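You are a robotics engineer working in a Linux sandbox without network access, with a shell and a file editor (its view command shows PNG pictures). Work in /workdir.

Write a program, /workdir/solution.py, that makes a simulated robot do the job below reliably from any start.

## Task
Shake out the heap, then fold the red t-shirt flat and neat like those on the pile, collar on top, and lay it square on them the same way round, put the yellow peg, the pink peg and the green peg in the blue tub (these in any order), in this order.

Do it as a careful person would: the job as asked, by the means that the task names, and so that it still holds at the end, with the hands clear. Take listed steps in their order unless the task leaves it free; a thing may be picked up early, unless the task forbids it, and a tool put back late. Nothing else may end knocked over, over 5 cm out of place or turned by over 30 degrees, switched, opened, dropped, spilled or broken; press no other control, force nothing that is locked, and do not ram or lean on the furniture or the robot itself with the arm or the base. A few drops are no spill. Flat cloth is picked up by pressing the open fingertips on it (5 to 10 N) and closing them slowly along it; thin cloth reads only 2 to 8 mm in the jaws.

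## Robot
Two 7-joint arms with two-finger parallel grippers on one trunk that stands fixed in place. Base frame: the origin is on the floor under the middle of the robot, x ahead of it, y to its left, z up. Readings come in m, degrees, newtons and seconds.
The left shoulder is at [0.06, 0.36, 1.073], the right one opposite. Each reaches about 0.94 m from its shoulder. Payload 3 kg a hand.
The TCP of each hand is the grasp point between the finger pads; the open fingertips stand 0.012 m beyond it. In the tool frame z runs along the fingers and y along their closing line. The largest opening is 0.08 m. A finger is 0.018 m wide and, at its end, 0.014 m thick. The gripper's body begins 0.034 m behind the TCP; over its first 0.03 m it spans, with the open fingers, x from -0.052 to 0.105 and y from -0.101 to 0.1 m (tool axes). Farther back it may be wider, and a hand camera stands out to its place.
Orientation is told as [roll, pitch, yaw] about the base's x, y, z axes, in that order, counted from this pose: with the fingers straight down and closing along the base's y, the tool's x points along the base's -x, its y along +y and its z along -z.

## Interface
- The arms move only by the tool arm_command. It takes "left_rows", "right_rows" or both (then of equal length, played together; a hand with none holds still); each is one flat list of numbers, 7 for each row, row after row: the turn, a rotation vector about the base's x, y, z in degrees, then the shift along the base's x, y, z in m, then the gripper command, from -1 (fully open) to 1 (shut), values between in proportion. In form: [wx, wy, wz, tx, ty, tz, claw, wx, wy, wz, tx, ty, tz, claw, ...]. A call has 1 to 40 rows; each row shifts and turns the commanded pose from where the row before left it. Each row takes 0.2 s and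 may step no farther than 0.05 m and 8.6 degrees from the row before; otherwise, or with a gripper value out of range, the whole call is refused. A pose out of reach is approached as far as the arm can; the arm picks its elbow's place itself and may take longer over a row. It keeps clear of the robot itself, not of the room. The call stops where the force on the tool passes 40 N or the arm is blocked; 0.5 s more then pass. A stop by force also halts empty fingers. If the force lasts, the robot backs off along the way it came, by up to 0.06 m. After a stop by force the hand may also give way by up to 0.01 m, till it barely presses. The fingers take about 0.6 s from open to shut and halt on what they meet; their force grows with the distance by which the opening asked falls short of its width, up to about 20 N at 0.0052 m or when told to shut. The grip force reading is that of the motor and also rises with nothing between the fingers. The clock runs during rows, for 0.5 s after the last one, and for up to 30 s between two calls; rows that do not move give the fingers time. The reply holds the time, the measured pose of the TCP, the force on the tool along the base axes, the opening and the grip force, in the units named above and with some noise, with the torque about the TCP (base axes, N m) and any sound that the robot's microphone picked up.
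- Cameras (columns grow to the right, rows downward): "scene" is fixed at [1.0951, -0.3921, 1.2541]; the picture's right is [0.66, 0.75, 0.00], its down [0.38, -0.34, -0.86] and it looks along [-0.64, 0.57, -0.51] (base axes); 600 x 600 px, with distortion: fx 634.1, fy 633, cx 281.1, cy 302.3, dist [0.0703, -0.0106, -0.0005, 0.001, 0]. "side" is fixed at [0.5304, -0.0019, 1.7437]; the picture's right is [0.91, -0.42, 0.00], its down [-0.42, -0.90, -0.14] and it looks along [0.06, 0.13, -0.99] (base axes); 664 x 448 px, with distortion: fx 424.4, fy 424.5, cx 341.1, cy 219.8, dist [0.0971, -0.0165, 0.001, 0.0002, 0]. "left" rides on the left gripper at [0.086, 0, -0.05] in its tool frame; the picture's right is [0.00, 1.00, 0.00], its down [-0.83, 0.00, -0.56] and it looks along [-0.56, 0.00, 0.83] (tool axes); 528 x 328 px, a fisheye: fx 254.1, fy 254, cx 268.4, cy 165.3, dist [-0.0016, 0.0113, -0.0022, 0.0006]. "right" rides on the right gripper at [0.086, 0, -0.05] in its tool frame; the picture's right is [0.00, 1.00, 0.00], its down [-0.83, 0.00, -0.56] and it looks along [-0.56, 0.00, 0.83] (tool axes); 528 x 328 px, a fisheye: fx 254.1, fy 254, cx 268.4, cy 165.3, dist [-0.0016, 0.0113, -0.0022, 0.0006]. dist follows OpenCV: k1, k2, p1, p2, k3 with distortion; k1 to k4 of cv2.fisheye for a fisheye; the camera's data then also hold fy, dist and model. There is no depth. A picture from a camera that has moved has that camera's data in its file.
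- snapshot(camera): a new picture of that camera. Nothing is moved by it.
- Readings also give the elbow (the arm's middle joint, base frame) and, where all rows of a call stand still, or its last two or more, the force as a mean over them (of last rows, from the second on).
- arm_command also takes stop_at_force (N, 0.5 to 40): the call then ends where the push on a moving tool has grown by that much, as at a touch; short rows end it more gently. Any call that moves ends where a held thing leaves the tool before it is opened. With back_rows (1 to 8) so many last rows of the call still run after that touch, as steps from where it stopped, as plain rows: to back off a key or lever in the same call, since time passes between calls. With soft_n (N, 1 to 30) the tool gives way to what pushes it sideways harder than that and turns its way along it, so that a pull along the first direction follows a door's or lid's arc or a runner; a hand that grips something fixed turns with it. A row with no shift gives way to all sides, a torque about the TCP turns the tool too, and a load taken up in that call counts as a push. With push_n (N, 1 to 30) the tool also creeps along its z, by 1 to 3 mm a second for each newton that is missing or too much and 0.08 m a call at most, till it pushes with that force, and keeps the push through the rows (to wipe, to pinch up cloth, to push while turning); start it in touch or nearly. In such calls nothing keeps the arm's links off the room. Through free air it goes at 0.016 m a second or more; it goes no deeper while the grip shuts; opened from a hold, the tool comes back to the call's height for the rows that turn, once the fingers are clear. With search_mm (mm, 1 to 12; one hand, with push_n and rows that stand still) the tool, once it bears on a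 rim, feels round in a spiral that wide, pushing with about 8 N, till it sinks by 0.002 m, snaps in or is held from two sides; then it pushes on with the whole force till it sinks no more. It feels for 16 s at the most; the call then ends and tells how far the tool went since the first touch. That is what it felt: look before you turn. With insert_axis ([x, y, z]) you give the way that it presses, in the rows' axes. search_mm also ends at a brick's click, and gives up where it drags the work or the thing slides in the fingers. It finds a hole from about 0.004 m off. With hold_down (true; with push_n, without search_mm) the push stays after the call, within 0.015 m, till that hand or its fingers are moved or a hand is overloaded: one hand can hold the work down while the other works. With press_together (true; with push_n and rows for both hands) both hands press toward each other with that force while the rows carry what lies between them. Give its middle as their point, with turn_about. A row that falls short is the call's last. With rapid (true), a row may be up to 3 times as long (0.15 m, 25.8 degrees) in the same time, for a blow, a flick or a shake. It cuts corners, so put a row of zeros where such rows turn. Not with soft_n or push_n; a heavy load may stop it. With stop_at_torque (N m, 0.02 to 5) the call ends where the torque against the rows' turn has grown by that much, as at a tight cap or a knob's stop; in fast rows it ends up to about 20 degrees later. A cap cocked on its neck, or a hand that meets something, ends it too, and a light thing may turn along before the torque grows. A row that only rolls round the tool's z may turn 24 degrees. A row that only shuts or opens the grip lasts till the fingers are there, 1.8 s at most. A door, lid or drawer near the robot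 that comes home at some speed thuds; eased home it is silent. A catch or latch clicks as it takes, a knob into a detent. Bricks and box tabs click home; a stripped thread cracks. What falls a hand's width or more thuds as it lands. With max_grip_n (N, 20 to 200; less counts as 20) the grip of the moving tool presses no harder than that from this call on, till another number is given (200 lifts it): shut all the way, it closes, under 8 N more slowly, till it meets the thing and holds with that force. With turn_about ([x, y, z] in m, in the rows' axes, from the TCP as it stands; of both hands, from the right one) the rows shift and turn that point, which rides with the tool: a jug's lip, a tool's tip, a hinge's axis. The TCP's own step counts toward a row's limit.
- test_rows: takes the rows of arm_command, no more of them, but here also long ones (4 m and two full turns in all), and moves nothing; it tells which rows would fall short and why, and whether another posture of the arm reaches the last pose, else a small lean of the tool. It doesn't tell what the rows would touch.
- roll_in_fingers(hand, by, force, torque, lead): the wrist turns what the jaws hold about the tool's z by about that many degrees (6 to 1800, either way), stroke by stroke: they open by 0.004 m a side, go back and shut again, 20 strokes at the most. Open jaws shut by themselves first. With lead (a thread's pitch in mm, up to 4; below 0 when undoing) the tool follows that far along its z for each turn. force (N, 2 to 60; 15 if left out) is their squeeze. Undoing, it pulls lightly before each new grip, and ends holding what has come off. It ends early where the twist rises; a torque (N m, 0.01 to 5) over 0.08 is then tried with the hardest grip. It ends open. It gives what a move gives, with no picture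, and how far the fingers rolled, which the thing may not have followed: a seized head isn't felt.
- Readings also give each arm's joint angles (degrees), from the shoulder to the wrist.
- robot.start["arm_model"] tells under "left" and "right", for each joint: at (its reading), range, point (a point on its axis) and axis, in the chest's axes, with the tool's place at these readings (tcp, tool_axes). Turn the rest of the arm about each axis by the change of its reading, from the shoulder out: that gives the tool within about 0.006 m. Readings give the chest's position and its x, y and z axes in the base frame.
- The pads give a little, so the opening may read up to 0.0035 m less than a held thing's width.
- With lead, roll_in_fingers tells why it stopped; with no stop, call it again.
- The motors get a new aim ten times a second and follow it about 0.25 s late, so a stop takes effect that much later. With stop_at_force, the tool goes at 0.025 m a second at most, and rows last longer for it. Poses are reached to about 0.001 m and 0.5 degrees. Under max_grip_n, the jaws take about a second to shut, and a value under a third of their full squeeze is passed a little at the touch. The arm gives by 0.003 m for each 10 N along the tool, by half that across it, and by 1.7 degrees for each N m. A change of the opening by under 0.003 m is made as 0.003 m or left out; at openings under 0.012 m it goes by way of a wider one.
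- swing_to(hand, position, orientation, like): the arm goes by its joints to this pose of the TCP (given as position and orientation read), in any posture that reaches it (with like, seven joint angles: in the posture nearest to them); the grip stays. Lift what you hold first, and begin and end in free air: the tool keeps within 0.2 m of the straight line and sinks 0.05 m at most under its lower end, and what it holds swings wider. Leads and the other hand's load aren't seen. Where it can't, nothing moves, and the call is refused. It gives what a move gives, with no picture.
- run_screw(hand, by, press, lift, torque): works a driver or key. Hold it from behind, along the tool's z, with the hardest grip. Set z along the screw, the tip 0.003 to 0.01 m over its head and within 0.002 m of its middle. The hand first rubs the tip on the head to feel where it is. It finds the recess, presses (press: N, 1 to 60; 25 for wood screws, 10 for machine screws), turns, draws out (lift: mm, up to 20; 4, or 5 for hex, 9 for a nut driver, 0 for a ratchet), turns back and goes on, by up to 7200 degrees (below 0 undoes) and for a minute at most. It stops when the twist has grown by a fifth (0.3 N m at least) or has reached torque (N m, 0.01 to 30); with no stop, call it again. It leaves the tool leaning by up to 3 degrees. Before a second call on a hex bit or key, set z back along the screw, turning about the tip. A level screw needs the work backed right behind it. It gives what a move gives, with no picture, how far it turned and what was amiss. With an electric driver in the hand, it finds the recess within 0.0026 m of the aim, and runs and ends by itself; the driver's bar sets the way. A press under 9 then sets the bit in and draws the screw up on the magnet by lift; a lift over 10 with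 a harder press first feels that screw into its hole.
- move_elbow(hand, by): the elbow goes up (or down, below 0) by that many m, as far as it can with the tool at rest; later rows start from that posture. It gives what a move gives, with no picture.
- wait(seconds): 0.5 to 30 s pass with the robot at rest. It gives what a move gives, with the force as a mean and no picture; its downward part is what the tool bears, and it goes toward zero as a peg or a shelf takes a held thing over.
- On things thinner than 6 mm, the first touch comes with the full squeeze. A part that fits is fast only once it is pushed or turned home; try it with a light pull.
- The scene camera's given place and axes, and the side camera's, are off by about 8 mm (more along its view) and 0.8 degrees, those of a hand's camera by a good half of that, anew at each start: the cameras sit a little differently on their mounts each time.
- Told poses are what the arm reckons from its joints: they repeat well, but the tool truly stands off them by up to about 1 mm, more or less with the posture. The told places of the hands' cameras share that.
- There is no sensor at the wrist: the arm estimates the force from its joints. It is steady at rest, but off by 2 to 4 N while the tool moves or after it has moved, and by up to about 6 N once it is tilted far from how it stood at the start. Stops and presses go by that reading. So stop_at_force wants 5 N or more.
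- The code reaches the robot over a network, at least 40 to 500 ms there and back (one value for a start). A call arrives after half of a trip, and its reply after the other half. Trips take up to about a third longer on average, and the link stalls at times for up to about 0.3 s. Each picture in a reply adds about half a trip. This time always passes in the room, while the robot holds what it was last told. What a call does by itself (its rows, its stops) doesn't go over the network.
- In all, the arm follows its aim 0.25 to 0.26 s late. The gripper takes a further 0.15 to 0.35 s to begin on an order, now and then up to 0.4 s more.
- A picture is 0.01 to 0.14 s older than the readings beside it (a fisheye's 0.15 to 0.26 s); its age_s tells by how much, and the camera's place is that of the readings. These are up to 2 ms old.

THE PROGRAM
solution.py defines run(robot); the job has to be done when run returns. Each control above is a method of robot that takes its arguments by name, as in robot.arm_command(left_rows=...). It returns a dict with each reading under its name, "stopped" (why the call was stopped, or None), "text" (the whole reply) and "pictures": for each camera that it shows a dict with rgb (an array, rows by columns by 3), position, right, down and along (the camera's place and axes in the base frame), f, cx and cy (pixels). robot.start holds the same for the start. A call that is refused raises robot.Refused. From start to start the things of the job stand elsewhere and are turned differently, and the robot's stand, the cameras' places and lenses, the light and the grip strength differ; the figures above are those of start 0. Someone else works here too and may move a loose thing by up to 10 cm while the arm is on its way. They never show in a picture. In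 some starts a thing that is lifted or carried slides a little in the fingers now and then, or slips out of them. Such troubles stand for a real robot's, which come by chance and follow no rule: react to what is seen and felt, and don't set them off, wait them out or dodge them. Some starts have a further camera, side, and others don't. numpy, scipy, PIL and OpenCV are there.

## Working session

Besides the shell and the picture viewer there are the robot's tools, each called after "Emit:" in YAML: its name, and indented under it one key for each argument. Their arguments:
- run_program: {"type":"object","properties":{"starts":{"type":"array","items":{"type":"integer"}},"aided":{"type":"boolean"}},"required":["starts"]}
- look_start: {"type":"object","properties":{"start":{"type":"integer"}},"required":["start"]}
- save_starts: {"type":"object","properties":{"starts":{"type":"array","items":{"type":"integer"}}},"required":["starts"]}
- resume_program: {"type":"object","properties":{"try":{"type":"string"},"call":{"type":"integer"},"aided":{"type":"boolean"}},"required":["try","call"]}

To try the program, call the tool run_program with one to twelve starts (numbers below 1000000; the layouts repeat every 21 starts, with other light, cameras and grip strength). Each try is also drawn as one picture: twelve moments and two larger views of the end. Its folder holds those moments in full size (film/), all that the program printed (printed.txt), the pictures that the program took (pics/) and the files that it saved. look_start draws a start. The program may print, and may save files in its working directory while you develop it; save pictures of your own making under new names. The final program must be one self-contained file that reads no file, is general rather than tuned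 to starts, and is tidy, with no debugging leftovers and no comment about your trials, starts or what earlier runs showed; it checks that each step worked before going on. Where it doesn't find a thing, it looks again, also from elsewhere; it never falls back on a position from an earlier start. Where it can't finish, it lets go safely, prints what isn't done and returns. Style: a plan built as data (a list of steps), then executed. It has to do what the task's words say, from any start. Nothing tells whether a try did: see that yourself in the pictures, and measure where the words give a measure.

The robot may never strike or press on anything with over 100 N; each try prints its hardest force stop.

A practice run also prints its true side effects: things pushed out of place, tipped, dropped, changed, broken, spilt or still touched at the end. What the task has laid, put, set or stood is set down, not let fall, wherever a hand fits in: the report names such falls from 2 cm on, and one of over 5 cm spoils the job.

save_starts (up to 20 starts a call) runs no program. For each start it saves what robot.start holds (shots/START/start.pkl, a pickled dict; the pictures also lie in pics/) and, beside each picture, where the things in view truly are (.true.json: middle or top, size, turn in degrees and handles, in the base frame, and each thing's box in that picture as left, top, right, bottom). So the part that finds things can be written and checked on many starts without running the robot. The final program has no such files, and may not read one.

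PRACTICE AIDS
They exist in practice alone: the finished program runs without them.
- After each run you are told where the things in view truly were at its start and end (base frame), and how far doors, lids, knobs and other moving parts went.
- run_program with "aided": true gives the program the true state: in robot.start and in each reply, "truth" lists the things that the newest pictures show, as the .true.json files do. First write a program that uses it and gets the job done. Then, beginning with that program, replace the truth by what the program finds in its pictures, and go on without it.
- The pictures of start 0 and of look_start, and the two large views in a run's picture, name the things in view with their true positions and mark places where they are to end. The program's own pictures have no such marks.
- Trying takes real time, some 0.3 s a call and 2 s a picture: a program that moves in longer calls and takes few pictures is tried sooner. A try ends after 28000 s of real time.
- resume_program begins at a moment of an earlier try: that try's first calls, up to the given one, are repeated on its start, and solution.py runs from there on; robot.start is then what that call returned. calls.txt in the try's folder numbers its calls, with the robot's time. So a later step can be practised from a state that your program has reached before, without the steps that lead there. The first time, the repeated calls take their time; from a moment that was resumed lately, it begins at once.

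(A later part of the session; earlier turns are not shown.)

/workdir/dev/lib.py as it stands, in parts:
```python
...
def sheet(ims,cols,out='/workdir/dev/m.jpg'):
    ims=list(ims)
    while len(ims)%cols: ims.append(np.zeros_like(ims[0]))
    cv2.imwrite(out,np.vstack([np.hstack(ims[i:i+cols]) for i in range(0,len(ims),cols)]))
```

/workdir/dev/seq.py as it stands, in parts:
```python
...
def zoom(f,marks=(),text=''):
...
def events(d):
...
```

Emit:
run_program:
  starts: [63,64,65,66,67,68,69,70,71,72,73,78]

```text
start 63: the program ran to its end; ended at 1149 s after 431 calls; force stops 1, the hardest at 40 N; side effects: none; picture: runs/047_start63/film.png
truly, at the start (base frame, m): small red t-shirt middle [0.77, -0.113, 0.775], its own corners (two of the hem, then the upper outer ends) [[0.763, -0.157, 0.741], [0.743, -0.107, 0.742], [0.76, 0.003, 0.741], [0.828, -0.153, 0.741]], the middle of its top edge [0.771, -0.083, 0.796], 18% lying open; yellow peg middle [0.555, 0.381, 0.749], turned -144.0 degrees; peg tub top [0.643, 0.187, 0.744], turned -58.0 degrees; pink peg middle [0.641, 0.384, 0.749], turned -94.0 degrees; green peg middle [0.702, 0.365, 0.749], turned -90.0 degrees; blue tub middle [0.643, 0.187, 0.765], turned -58.0 degrees
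truly, at the end (base frame, m): small red t-shirt middle [0.7, -0.13, 0.777], its own corners (two of the hem, then the upper outer ends) [[0.688, -0.175, 0.83], [0.661, -0.206, 0.749], [0.671, -0.044, 0.745], [0.723, -0.168, 0.741]], the middle of its top edge [0.645, -0.119, 0.742], 14% lying open; yellow peg middle [0.555, 0.381, 0.749], turned -144.0 degrees; peg tub top [0.643, 0.187, 0.744], turned -58.0 degrees; pink peg middle [0.641, 0.384, 0.749], turned -94.0 degrees; green peg middle [0.702, 0.365, 0.749], turned -90.0 degrees; blue tub middle [0.643, 0.187, 0.765], turned -58.0 degrees; washing basket middle [0.791, -0.487, 0.785], turned -5.0 degrees
Setback at 'lay the shirt on the pile': the shirt has lost its shape
Setback at 'lay the shirt on the pile': the shirt has lost its shape
Setback at 'spread the shirt out': the left hand can't get at the shoulder
Setback at 'spread the shirt out': the left hand can't get at the shoulder
Not done: spread the shirt out; smooth it with its chest up; fold its sides under; fold it in half; bring the pile within reach; lay the shirt on the pile; slide the pile back to its place; put the yellow peg in the tub; put the pink peg in the tub; put the green peg in the tub

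start 64: the program ran to its end; ended at 1073 s after 430 calls; force stops 2, the hardest at 40 N; side effects: none; picture: runs/047_start64/film.png
truly, at the start (base frame, m): small red t-shirt middle [0.773, -0.041, 0.772], its own corners (two of the hem, then the upper outer ends) [[0.694, -0.045, 0.741], [0.766, -0.036, 0.741], [0.822, -0.139, 0.741], [0.718, 0.036, 0.741]], the middle of its top edge [0.857, -0.063, 0.745], 21% lying open; yellow peg middle [0.574, 0.437, 0.749], turned -91.0 degrees; peg tub top [0.632, 0.26, 0.744], turned -89.0 degrees; pink peg middle [0.634, 0.416, 0.749], turned -93.0 degrees; green peg middle [0.701, 0.436, 0.749], turned -104.0 degrees; blue tub middle [0.632, 0.26, 0.765], turned -89.0 degrees; folded green t-shirt middle [0.849, 0.23, 0.771], turned -86.0 degrees; folded blue t-shirt middle [0.853, 0.234, 0.75], turned -87.0 degrees
truly, at the end (base frame, m): small red t-shirt middle [0.847, 0.233, 0.795], its own corners (two of the hem, then the upper outer ends) [[0.93, 0.271, 0.786], [0.906, 0.215, 0.785], [0.881, 0.273, 0.798], [0.902, 0.183, 0.801]], the middle of its top edge [0.969, 0.215, 0.783], 28% lying open; yellow peg middle [0.64, 0.273, 0.753], turned -47.0 degrees; peg tub top [0.632, 0.26, 0.744], turned -89.0 degrees; pink peg middle [0.608, 0.242, 0.753], turned -40.0 degrees; green peg middle [0.62, 0.259, 0.753], turned -43.0 degrees; blue tub middle [0.632, 0.26, 0.765], turned -89.0 degrees; washing basket middle [0.779, -0.447, 0.785], turned -5.0 degrees
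Setback at 'spread the shirt out': the shirt does not lie as this step needs
Setback at 'spread the shirt out': stopped in row 10 (right hand): the held thing left the tool; the commanded pose is now the measured one
Done.

start 65: the program ran to its end; ended at 451 s after 201 calls; force stops 0; side effects: none; picture: runs/047_start65/film.png
truly, at the start (base frame, m): small red t-shirt middle [0.767, -0.109, 0.772], its own corners (two of the hem, then the upper outer ends) [[0.846, -0.105, 0.741], [0.774, -0.114, 0.741], [0.718, -0.011, 0.741], [0.822, -0.186, 0.741]], the middle of its top edge [0.683, -0.087, 0.745], 20% lying open; yellow peg middle [0.584, 0.412, 0.749], turned -92.0 degrees; peg tub top [0.608, 0.218, 0.744], turned -97.0 degrees; pink peg middle [0.635, 0.358, 0.749], turned -83.0 degrees; green peg middle [0.687, 0.375, 0.749], turned -92.0 degrees; blue tub middle [0.608, 0.218, 0.765], turned -97.0 degrees
truly, at the end (base frame, m): small red t-shirt middle [0.855, 0.236, 0.797], its own corners (two of the hem, then the upper outer ends) [[0.918, 0.29, 0.796], [0.909, 0.206, 0.784], [0.892, 0.244, 0.788], [0.909, 0.168, 0.79]], the middle of its top edge [0.974, 0.18, 0.781], 29% lying open; yellow peg middle [0.631, 0.223, 0.753], turned -78.0 degrees; peg tub top [0.608, 0.218, 0.744], turned -97.0 degrees; pink peg middle [0.59, 0.213, 0.753], turned -65.0 degrees; green peg middle [0.61, 0.222, 0.752], turned -72.0 degrees; blue tub middle [0.608, 0.218, 0.765], turned -97.0 degrees; washing basket middle [0.721, -0.519, 0.785], turned -4.0 degrees
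Done.

start 66: the program ran to its end; ended at 600 s after 259 calls; force stops 0; side effects: none; picture: runs/047_start66/film.png
truly, at the start (base frame, m): small red t-shirt middle [0.77, -0.063, 0.775], its own corners (two of the hem, then the upper outer ends) [[0.763, -0.107, 0.741], [0.743, -0.057, 0.742], [0.76, 0.053, 0.741], [0.828, -0.103, 0.741]], the middle of its top edge [0.771, -0.033, 0.796], 18% lying open; yellow peg middle [0.561, 0.465, 0.749], turned 102.0 degrees; peg tub top [0.635, 0.287, 0.744], turned -67.0 degrees; pink peg middle [0.621, 0.459, 0.749], turned -80.0 degrees; green peg middle [0.69, 0.451, 0.749], turned -70.0 degrees; blue tub middle [0.635, 0.287, 0.765], turned -67.0 degrees
truly, at the end (base frame, m): small red t-shirt middle [0.868, 0.267, 0.796], its own corners (two of the hem, then the upper outer ends) [[0.951, 0.275, 0.793], [0.93, 0.219, 0.786], [0.915, 0.274, 0.788], [0.893, 0.192, 0.806]], the middle of its top edge [0.976, 0.215, 0.783], 27% lying open; yellow peg middle [0.654, 0.301, 0.753], turned 126.0 degrees; peg tub top [0.635, 0.287, 0.744], turned -67.0 degrees; pink peg middle [0.624, 0.278, 0.753], turned -48.0 degrees; green peg middle [0.641, 0.291, 0.771], turned -48.0 degrees; blue tub middle [0.635, 0.287, 0.765], turned -67.0 degrees; washing basket middle [0.726, -0.458, 0.785], turned -2.0 degrees
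Done.

start 67: the program ran to its end; ended at 715 s after 282 calls; force stops 0; side effects: none; picture: runs/047_start67/film.png
truly, at the start (base frame, m): small red t-shirt middle [0.773, -0.041, 0.772], its own corners (two of the hem, then the upper outer ends) [[0.694, -0.045, 0.741], [0.766, -0.036, 0.741], [0.822, -0.139, 0.741], [0.718, 0.036, 0.741]], the middle of its top edge [0.857, -0.063, 0.745], 21% lying open; yellow peg middle [0.564, 0.46, 0.749], turned -70.0 degrees; peg tub top [0.619, 0.277, 0.744], turned -76.0 degrees; pink peg middle [0.629, 0.464, 0.749], turned -107.0 degrees; green peg middle [0.702, 0.442, 0.749], turned -91.0 degrees; blue tub middle [0.619, 0.277, 0.765], turned -76.0 degrees
truly, at the end (base frame, m): small red t-shirt middle [0.871, 0.266, 0.795], its own corners (two of the hem, then the upper outer ends) [[0.96, 0.284, 0.783], [0.931, 0.215, 0.79], [0.912, 0.253, 0.787], [0.911, 0.201, 0.8]], the middle of its top edge [0.998, 0.251, 0.783], 28% lying open; yellow peg middle [0.643, 0.286, 0.753], turned -84.0 degrees; peg tub top [0.619, 0.277, 0.744], turned -76.0 degrees; pink peg middle [0.602, 0.276, 0.753], turned -72.0 degrees; green peg middle [0.622, 0.283, 0.753], turned -75.0 degrees; blue tub middle [0.619, 0.277, 0.765], turned -76.0 degrees; washing basket middle [0.804, -0.444, 0.785], turned 0.0 degrees
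Done.

start 68: the program ran to its end; ended at 596 s after 233 calls; force stops 2, the hardest at 40 N; side effects: none; picture: runs/047_start68/film.png
truly, at the start (base frame, m): small red t-shirt middle [0.767, -0.01, 0.772], its own corners (two of the hem, then the upper outer ends) [[0.846, -0.005, 0.741], [0.774, -0.014, 0.741], [0.718, 0.089, 0.741], [0.822, -0.086, 0.741]], the middle of its top edge [0.683, 0.013, 0.745], 20% lying open; yellow peg middle [0.571, 0.5, 0.749], turned -91.0 degrees; peg tub top [0.624, 0.275, 0.744], turned -72.0 degrees; pink peg middle [0.629, 0.446, 0.749], turned -101.0 degrees; green peg middle [0.688, 0.472, 0.749], turned -105.0 degrees; blue tub middle [0.624, 0.275, 0.765], turned -72.0 degrees
truly, at the end (base frame, m): small red t-shirt middle [0.89, 0.374, 0.799], its own corners (two of the hem, then the upper outer ends) [[0.953, 0.372, 0.795], [0.938, 0.329, 0.785], [0.944, 0.384, 0.783], [0.954, 0.323, 0.808]], the middle of its top edge [0.995, 0.323, 0.781], 27% lying open; yellow peg middle [0.645, 0.289, 0.753], turned -74.0 degrees; peg tub top [0.624, 0.278, 0.744], turned -71.0 degrees; pink peg middle [0.605, 0.273, 0.753], turned -66.0 degrees; green peg middle [0.626, 0.28, 0.753], turned -69.0 degrees; blue tub middle [0.624, 0.278, 0.765], turned -71.0 degrees; washing basket middle [0.791, -0.361, 0.785], turned 8.0 degrees
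Done.

start 69: the program ran to its end; ended at 541 s after 238 calls; force stops 1, the hardest at 40 N; side effects: none; picture: runs/047_start69/film.png
truly, at the start (base frame, m): small red t-shirt middle [0.767, -0.109, 0.772], its own corners (two of the hem, then the upper outer ends) [[0.846, -0.105, 0.741], [0.774, -0.114, 0.741], [0.718, -0.011, 0.741], [0.822, -0.186, 0.741]], the middle of its top edge [0.683, -0.087, 0.745], 20% lying open; yellow peg middle [0.555, 0.422, 0.749], turned -33.0 degrees; peg tub top [0.606, 0.209, 0.744], turned -86.0 degrees; pink peg middle [0.634, 0.337, 0.749], turned -102.0 degrees; green peg middle [0.705, 0.384, 0.749], turned -111.0 degrees; blue tub middle [0.606, 0.209, 0.765], turned -86.0 degrees
truly, at the end (base frame, m): small red t-shirt middle [0.85, 0.257, 0.795], its own corners (two of the hem, then the upper outer ends) [[0.926, 0.257, 0.783], [0.9, 0.19, 0.787], [0.893, 0.256, 0.795], [0.894, 0.192, 0.806]], the middle of its top edge [0.975, 0.236, 0.783], 29% lying open; yellow peg middle [0.624, 0.224, 0.753], turned -53.0 degrees; peg tub top [0.606, 0.209, 0.744], turned -86.0 degrees; pink peg middle [0.593, 0.2, 0.753], turned -54.0 degrees; green peg middle [0.604, 0.211, 0.771], turned -74.0 degrees; blue tub middle [0.606, 0.209, 0.765], turned -86.0 degrees; washing basket middle [0.726, -0.488, 0.785], turned -11.0 degrees
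The green peg needs another go: the fingers met something on the way down
Done.

start 70: the program ran to its end; ended at 516 s after 234 calls; force stops 1, the hardest at 40 N; side effects: none; picture: runs/047_start70/film.png
truly, at the start (base frame, m): small red t-shirt middle [0.77, -0.037, 0.775], its own corners (two of the hem, then the upper outer ends) [[0.777, 0.007, 0.741], [0.797, -0.043, 0.742], [0.779, -0.153, 0.741], [0.712, 0.003, 0.741]], the middle of its top edge [0.769, -0.066, 0.797], 18% lying open; yellow peg middle [0.584, 0.42, 0.749], turned -93.0 degrees; peg tub top [0.641, 0.296, 0.744], turned -94.0 degrees; pink peg middle [0.63, 0.442, 0.749], turned -83.0 degrees; green peg middle [0.684, 0.449, 0.749], turned -96.0 degrees; blue tub middle [0.641, 0.296, 0.765], turned -94.0 degrees
truly, at the end (base frame, m): small red t-shirt middle [0.879, 0.316, 0.796], its own corners (two of the hem, then the upper outer ends) [[0.945, 0.387, 0.792], [0.958, 0.302, 0.789], [0.921, 0.36, 0.788], [0.943, 0.279, 0.798]], the middle of its top edge [0.994, 0.363, 0.78], 28% lying open; yellow peg middle [0.644, 0.309, 0.753], turned -20.0 degrees; peg tub top [0.641, 0.296, 0.744], turned -94.0 degrees; pink peg middle [0.626, 0.278, 0.752], turned -25.0 degrees; green peg middle [0.642, 0.287, 0.768], turned -44.0 degrees; blue tub middle [0.641, 0.296, 0.765], turned -94.0 degrees; washing basket middle [0.797, -0.43, 0.785], turned 1.0 degrees
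Done.

start 71: the program ran to its end; ended at 581 s after 237 calls; force stops 0; side effects: none; picture: runs/047_start71/film.png
truly, at the start (base frame, m): small red t-shirt middle [0.77, -0.013, 0.775], its own corners (two of the hem, then the upper outer ends) [[0.763, -0.057, 0.741], [0.743, -0.007, 0.742], [0.761, 0.102, 0.741], [0.828, -0.053, 0.741]], the middle of its top edge [0.771, 0.016, 0.796], 18% lying open; yellow peg middle [0.57, 0.489, 0.749], turned -94.0 degrees; peg tub top [0.626, 0.324, 0.744], turned -85.0 degrees; pink peg middle [0.633, 0.49, 0.749], turned -107.0 degrees; green peg middle [0.709, 0.501, 0.749], turned -59.0 degrees; blue tub middle [0.626, 0.324, 0.765], turned -85.0 degrees
truly, at the end (base frame, m): small red t-shirt middle [0.851, 0.313, 0.797], its own corners (two of the hem, then the upper outer ends) [[0.953, 0.341, 0.793], [0.885, 0.257, 0.783], [0.893, 0.284, 0.786], [0.883, 0.257, 0.797]], the middle of its top edge [0.97, 0.273, 0.783], 28% lying open; yellow peg middle [0.641, 0.332, 0.753], turned -72.0 degrees; peg tub top [0.626, 0.324, 0.744], turned -85.0 degrees; pink peg middle [0.606, 0.315, 0.753], turned -56.0 degrees; green peg middle [0.623, 0.328, 0.771], turned -52.0 degrees; blue tub middle [0.626, 0.324, 0.765], turned -85.0 degrees; washing basket middle [0.727, -0.414, 0.785], turned 2.0 degrees
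Done.

start 72: the program ran to its end; ended at 3 s after 4 calls; force stops 0; side effects: none; picture: runs/047_start72/film.png
truly, at the start (base frame, m): small red t-shirt middle [0.536, -0.549, 0.772], its own corners (two of the hem, then the upper outer ends) [[0.595, -0.601, 0.741], [0.538, -0.557, 0.741], [0.57, -0.445, 0.741], [0.52, -0.642, 0.741]], the middle of its top edge [0.492, -0.474, 0.745], 20% lying open; yellow peg middle [0.719, -0.091, 0.749], turned -122.0 degrees; peg tub top [0.666, -0.24, 0.744], turned -145.0 degrees; pink peg middle [0.784, -0.109, 0.749], turned -138.0 degrees; green peg middle [0.786, -0.166, 0.749], turned -136.0 degrees; blue tub middle [0.666, -0.24, 0.765], turned -145.0 degrees
truly, at the end (base frame, m): small red t-shirt middle [0.536, -0.549, 0.772], its own corners (two of the hem, then the upper outer ends) [[0.595, -0.601, 0.741], [0.538, -0.557, 0.741], [0.57, -0.445, 0.741], [0.52, -0.642, 0.741]], the middle of its top edge [0.492, -0.474, 0.745], 20% lying open; yellow peg middle [0.719, -0.091, 0.749], turned -122.0 degrees; peg tub top [0.666, -0.24, 0.744], turned -145.0 degrees; pink peg middle [0.784, -0.109, 0.749], turned -138.0 degrees; green peg middle [0.786, -0.166, 0.749], turned -136.0 degrees
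Setback at 'find the table and the heap': the table stands too far from the left arm to fold with both hands
Not done: find the table and the heap; shake out the heap; lay a shoulder of the shirt bare; spread the shirt out; smooth it with its chest up; fold its sides under; fold it in half; bring the pile within reach; lay the shirt on the pile; slide the pile back to its place; put the yellow peg in the tub; put the pink peg in the tub; put the green peg in the tub

start 73: the program ran to its end; ended at 795 s after 345 calls; force stops 1, the hardest at 40 N; side effects: none; picture: runs/047_start73/film.png
truly, at the start (base frame, m): small red t-shirt middle [0.773, 0.009, 0.772], its own corners (two of the hem, then the upper outer ends) [[0.694, 0.004, 0.741], [0.766, 0.013, 0.741], [0.822, -0.089, 0.741], [0.718, 0.086, 0.741]], the middle of its top edge [0.857, -0.013, 0.745], 21% lying open; yellow peg middle [0.57, 0.49, 0.749], turned -90.0 degrees; peg tub top [0.642, 0.324, 0.744], turned -57.0 degrees; pink peg middle [0.627, 0.47, 0.749], turned -91.0 degrees; green peg middle [0.683, 0.474, 0.749], turned -94.0 degrees; washing basket middle [0.794, -0.364, 0.785], turned 12.0 degrees
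truly, at the end (base frame, m): small red t-shirt middle [0.857, 0.317, 0.794], its own corners (two of the hem, then the upper outer ends) [[0.952, 0.357, 0.785], [0.922, 0.282, 0.784], [0.887, 0.337, 0.794], [0.914, 0.259, 0.797]], the middle of its top edge [0.977, 0.273, 0.783], 30% lying open; yellow peg middle [0.652, 0.338, 0.753], turned -58.0 degrees; peg tub top [0.642, 0.324, 0.744], turned -57.0 degrees; pink peg middle [0.615, 0.314, 0.753], turned -53.0 degrees; green peg middle [0.633, 0.324, 0.753], turned -59.0 degrees; blue tub middle [0.642, 0.324, 0.765], turned -57.0 degrees; washing basket middle [0.794, -0.364, 0.785], turned 12.0 degrees
Setback at 'fold it in half': the shirt does not lie as this step needs
The green peg needs another go: no hand fits round the peg
Done.

start 78: the program ran to its end; ended at 1090 s after 452 calls; force stops 1, the hardest at 40 N; side effects: none; picture: runs/047_start78/film.png
truly, at the start (base frame, m): small red t-shirt middle [0.773, 0.059, 0.772], its own corners (two of the hem, then the upper outer ends) [[0.694, 0.054, 0.741], [0.766, 0.063, 0.741], [0.822, -0.039, 0.741], [0.718, 0.136, 0.741]], the middle of its top edge [0.857, 0.037, 0.745], 21% lying open; yellow peg middle [0.55, 0.538, 0.749], turned -135.0 degrees; peg tub top [0.621, 0.331, 0.744], turned -85.0 degrees; pink peg middle [0.632, 0.492, 0.749], turned -108.0 degrees; green peg middle [0.686, 0.522, 0.749], turned -86.0 degrees; blue tub middle [0.621, 0.331, 0.765], turned -85.0 degrees; washing basket middle [0.789, -0.318, 0.785], turned 15.0 degrees
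truly, at the end (base frame, m): small red t-shirt middle [0.756, 0.029, 0.748], its own corners (two of the hem, then the upper outer ends) [[0.686, -0.188, 0.742], [0.832, -0.185, 0.744], [0.775, 0.149, 0.747], [0.614, 0.116, 0.742]], the middle of its top edge [0.785, 0.213, 0.742], 67% lying open; yellow peg middle [0.55, 0.538, 0.749], turned -135.0 degrees; peg tub top [0.621, 0.331, 0.744], turned -85.0 degrees; pink peg middle [0.632, 0.492, 0.749], turned -108.0 degrees; green peg middle [0.686, 0.522, 0.749], turned -86.0 degrees; blue tub middle [0.621, 0.331, 0.765], turned -85.0 degrees; washing basket middle [0.791, -0.331, 0.785], turned 15.0 degrees
Setback at 'fold its sides under': the shirt does not lie as this step needs
Setback at 'fold its sides under': the shirt does not lie as this step needs
Setback at 'fold its sides under': the shirt does not lie as this step needs
Setback at 'fold its sides under': the shirt does not lie as this step needs
Not done: fold its sides under; fold it in half; bring the pile within reach; lay the shirt on the pile; slide the pile back to its place; put the yellow peg in the tub; put the pink peg in the tub; put the green peg in the tub
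```

```bash
cd /workdir; grep -E "^(LANE|LAY|FLAT|SETBACK|  PART (hem|sh|sl))" runs/047_start78/log.txt | awk '/^LAY/{f=1} /^LANE/{f=0; print} f' | awk '!s[$0]++' | cut -c1-120 | head -60; K=0.62 python3 dev/chain.py 047; cp dev/m.jpg dev/m1.jpg; python3 - <<'E'
exec(open('/workdir/dev/seq.py').read().split("if __name__")[0])
ims=[zoom(*e[:3]) for e in events('/workdir/runs/047_start78') if e[3] in('spread','smooth') or e[3]=='lay']
sheet(ims[:20],5)
E
```

```text
LANE [-0.184  0.234] 0.41800000000000037
LAY 0.023650000000000754 0.37529999999999997 [-0.184  0.234]
  PART sleeve -1 0.77 [0.776 0.229] -101 of [0.774 0.23 ] -100
  PART shoulder -1 0.98 [0.774 0.23 ] -99 of [0.774 0.23 ] -100
  PART hem -1 0.98 [0.772 0.266] -92 of [0.774 0.23 ] -100
LAY 0.022550000000000764 0.3731 [-0.184  0.234]
  PART sleeve -1 0.89 [0.768 0.244] -89 of [0.769 0.244] -90
  PART shoulder -1 0.97 [0.757 0.243] -87 of [0.769 0.244] -90
  PART hem -1 0.95 [0.752 0.26 ] -88 of [0.769 0.244] -90
FLAT 0.001452 0.3872512935089861 -89.40190584081937 [0.106 0.058]
LAY 0.023250000000000742 0.37449999999999994 [-0.184  0.234]
  PART sleeve -1 0.75 [0.789 0.258] -87 of [0.722 0.252] -88
  PART shoulder -1 0.81 [0.762 0.239] -90 of [0.722 0.252] -88
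  PART hem -1 0.99 [0.842 0.243] -103 of [0.722 0.252] -88
LAY 0.010950000000000765 0.3499 [-0.184  0.234]
SETBACK fold its sides under the shirt does not lie as this step needs
  PART sleeve -1 0.81 [0.76  0.217] -82 of [0.738 0.244] -90
  PART shoulder -1 0.96 [0.74  0.214] -77 of [0.738 0.244] -90
  PART hem -1 0.98 [0.816 0.233] -97 of [0.738 0.244] -90
LAY 0.015150000000000774 0.3583 [-0.184  0.234]
  PART sleeve -1 0.73 [0.798 0.241] -85 of [0.829 0.243] -97
  PART shoulder -1 0.56 [0.86  0.222] -99 of [0.829 0.243] -97
  PART hem -1 0.9 [0.824 0.247] -96 of [0.829 0.243] -97
LAY 0.015300000000000785 0.35860000000000003 [-0.184  0.234]
  PART sleeve -1 0.06 [0.739 0.276] -86 of [0.745 0.245] -92
  PART sleeve -1 0.06 [0.739 0.272] -84 of [0.748 0.244] -92
  PART hem -1 0.0 [ 0.864 -0.064] 154 of [ 0.88  -0.045] 158
LAY 0.012700000000000766 0.3534 [-0.184  0.234]
  PART sleeve -1 0.71 [0.776 0.185] -100 of [0.767 0.217] -91
  PART shoulder -1 0.94 [0.77  0.189] -96 of [0.767 0.217] -91
  PART hem -1 0.98 [0.774 0.217] -92 of [0.767 0.217] -91
FLAT 0.0014 0.38309289429798127 -92.29667876952398 [0.12  0.065]
LAY 0.01815000000000075 0.36429999999999996 [-0.184  0.234]
  PART sleeve -1 0.9 [0.771 0.256] -87 of [0.774 0.248] -91
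  PART shoulder -1 0.97 [0.771 0.249] -90 of [0.774 0.248] -91
  PART hem -1 0.94 [0.775 0.28 ] -92 of [0.774 0.248] -91
LAY 0.02090000000000078 0.3698 [-0.184  0.234]
  PART sleeve -1 0.49 [0.819 0.252] -88 of [0.839 0.25 ] -103
  PART sleeve -1 0.71 [0.803 0.242] -88 of [0.835 0.25 ] -103
  PART shoulder -1 0.42 [0.83  0.238] -96 of [0.835 0.25 ] -103
  PART hem -1 0.99 [0.838 0.246] -103 of [0.835 0.25 ] -103
FLAT 0.0010919999999999999 0.3735547459129248 -100.41265452750747 [0.105 0.024]
LAY 0.011700000000000765 0.3514 [-0.184  0.234]
  PART sleeve -1 0.68 [0.831 0.259] -83 of [0.842 0.237] -102
  PART shoulder -1 0.73 [0.817 0.226] -99 of [0.842 0.237] -102
  PART hem -1 0.97 [0.838 0.239] -102 of [0.842 0.237] -102
LAY 0.010350000000000775 0.3487 [-0.184  0.234]
  PART sleeve -1 0.07 [0.753 0.183] -112 of [0.735 0.245] -92
```

```bash
cd /workdir && wc -l src/*.py && cat mk.sh
```

```text
   83 src/a_head.py
  178 src/b_arms.py
  209 src/c_view.py
   96 src/d_pattern.py
  167 src/e_station.py
  522 src/f_cloth.py
  268 src/g_pile.py
  153 src/h_pegs.py
   63 src/z_plan.py
 1739 total
#!/bin/bash
# mk.sh [extra dev files]  -> dev build;  mk.sh final -> tidy build
cd /workdir
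if [ "$1" = final ]; then cat src/*.py | grep -v '#dev$' > solution.py; else cat src/*.py dev/devlog.py "$@" > solution.py; fi
python3 -m py_compile solution.py
```

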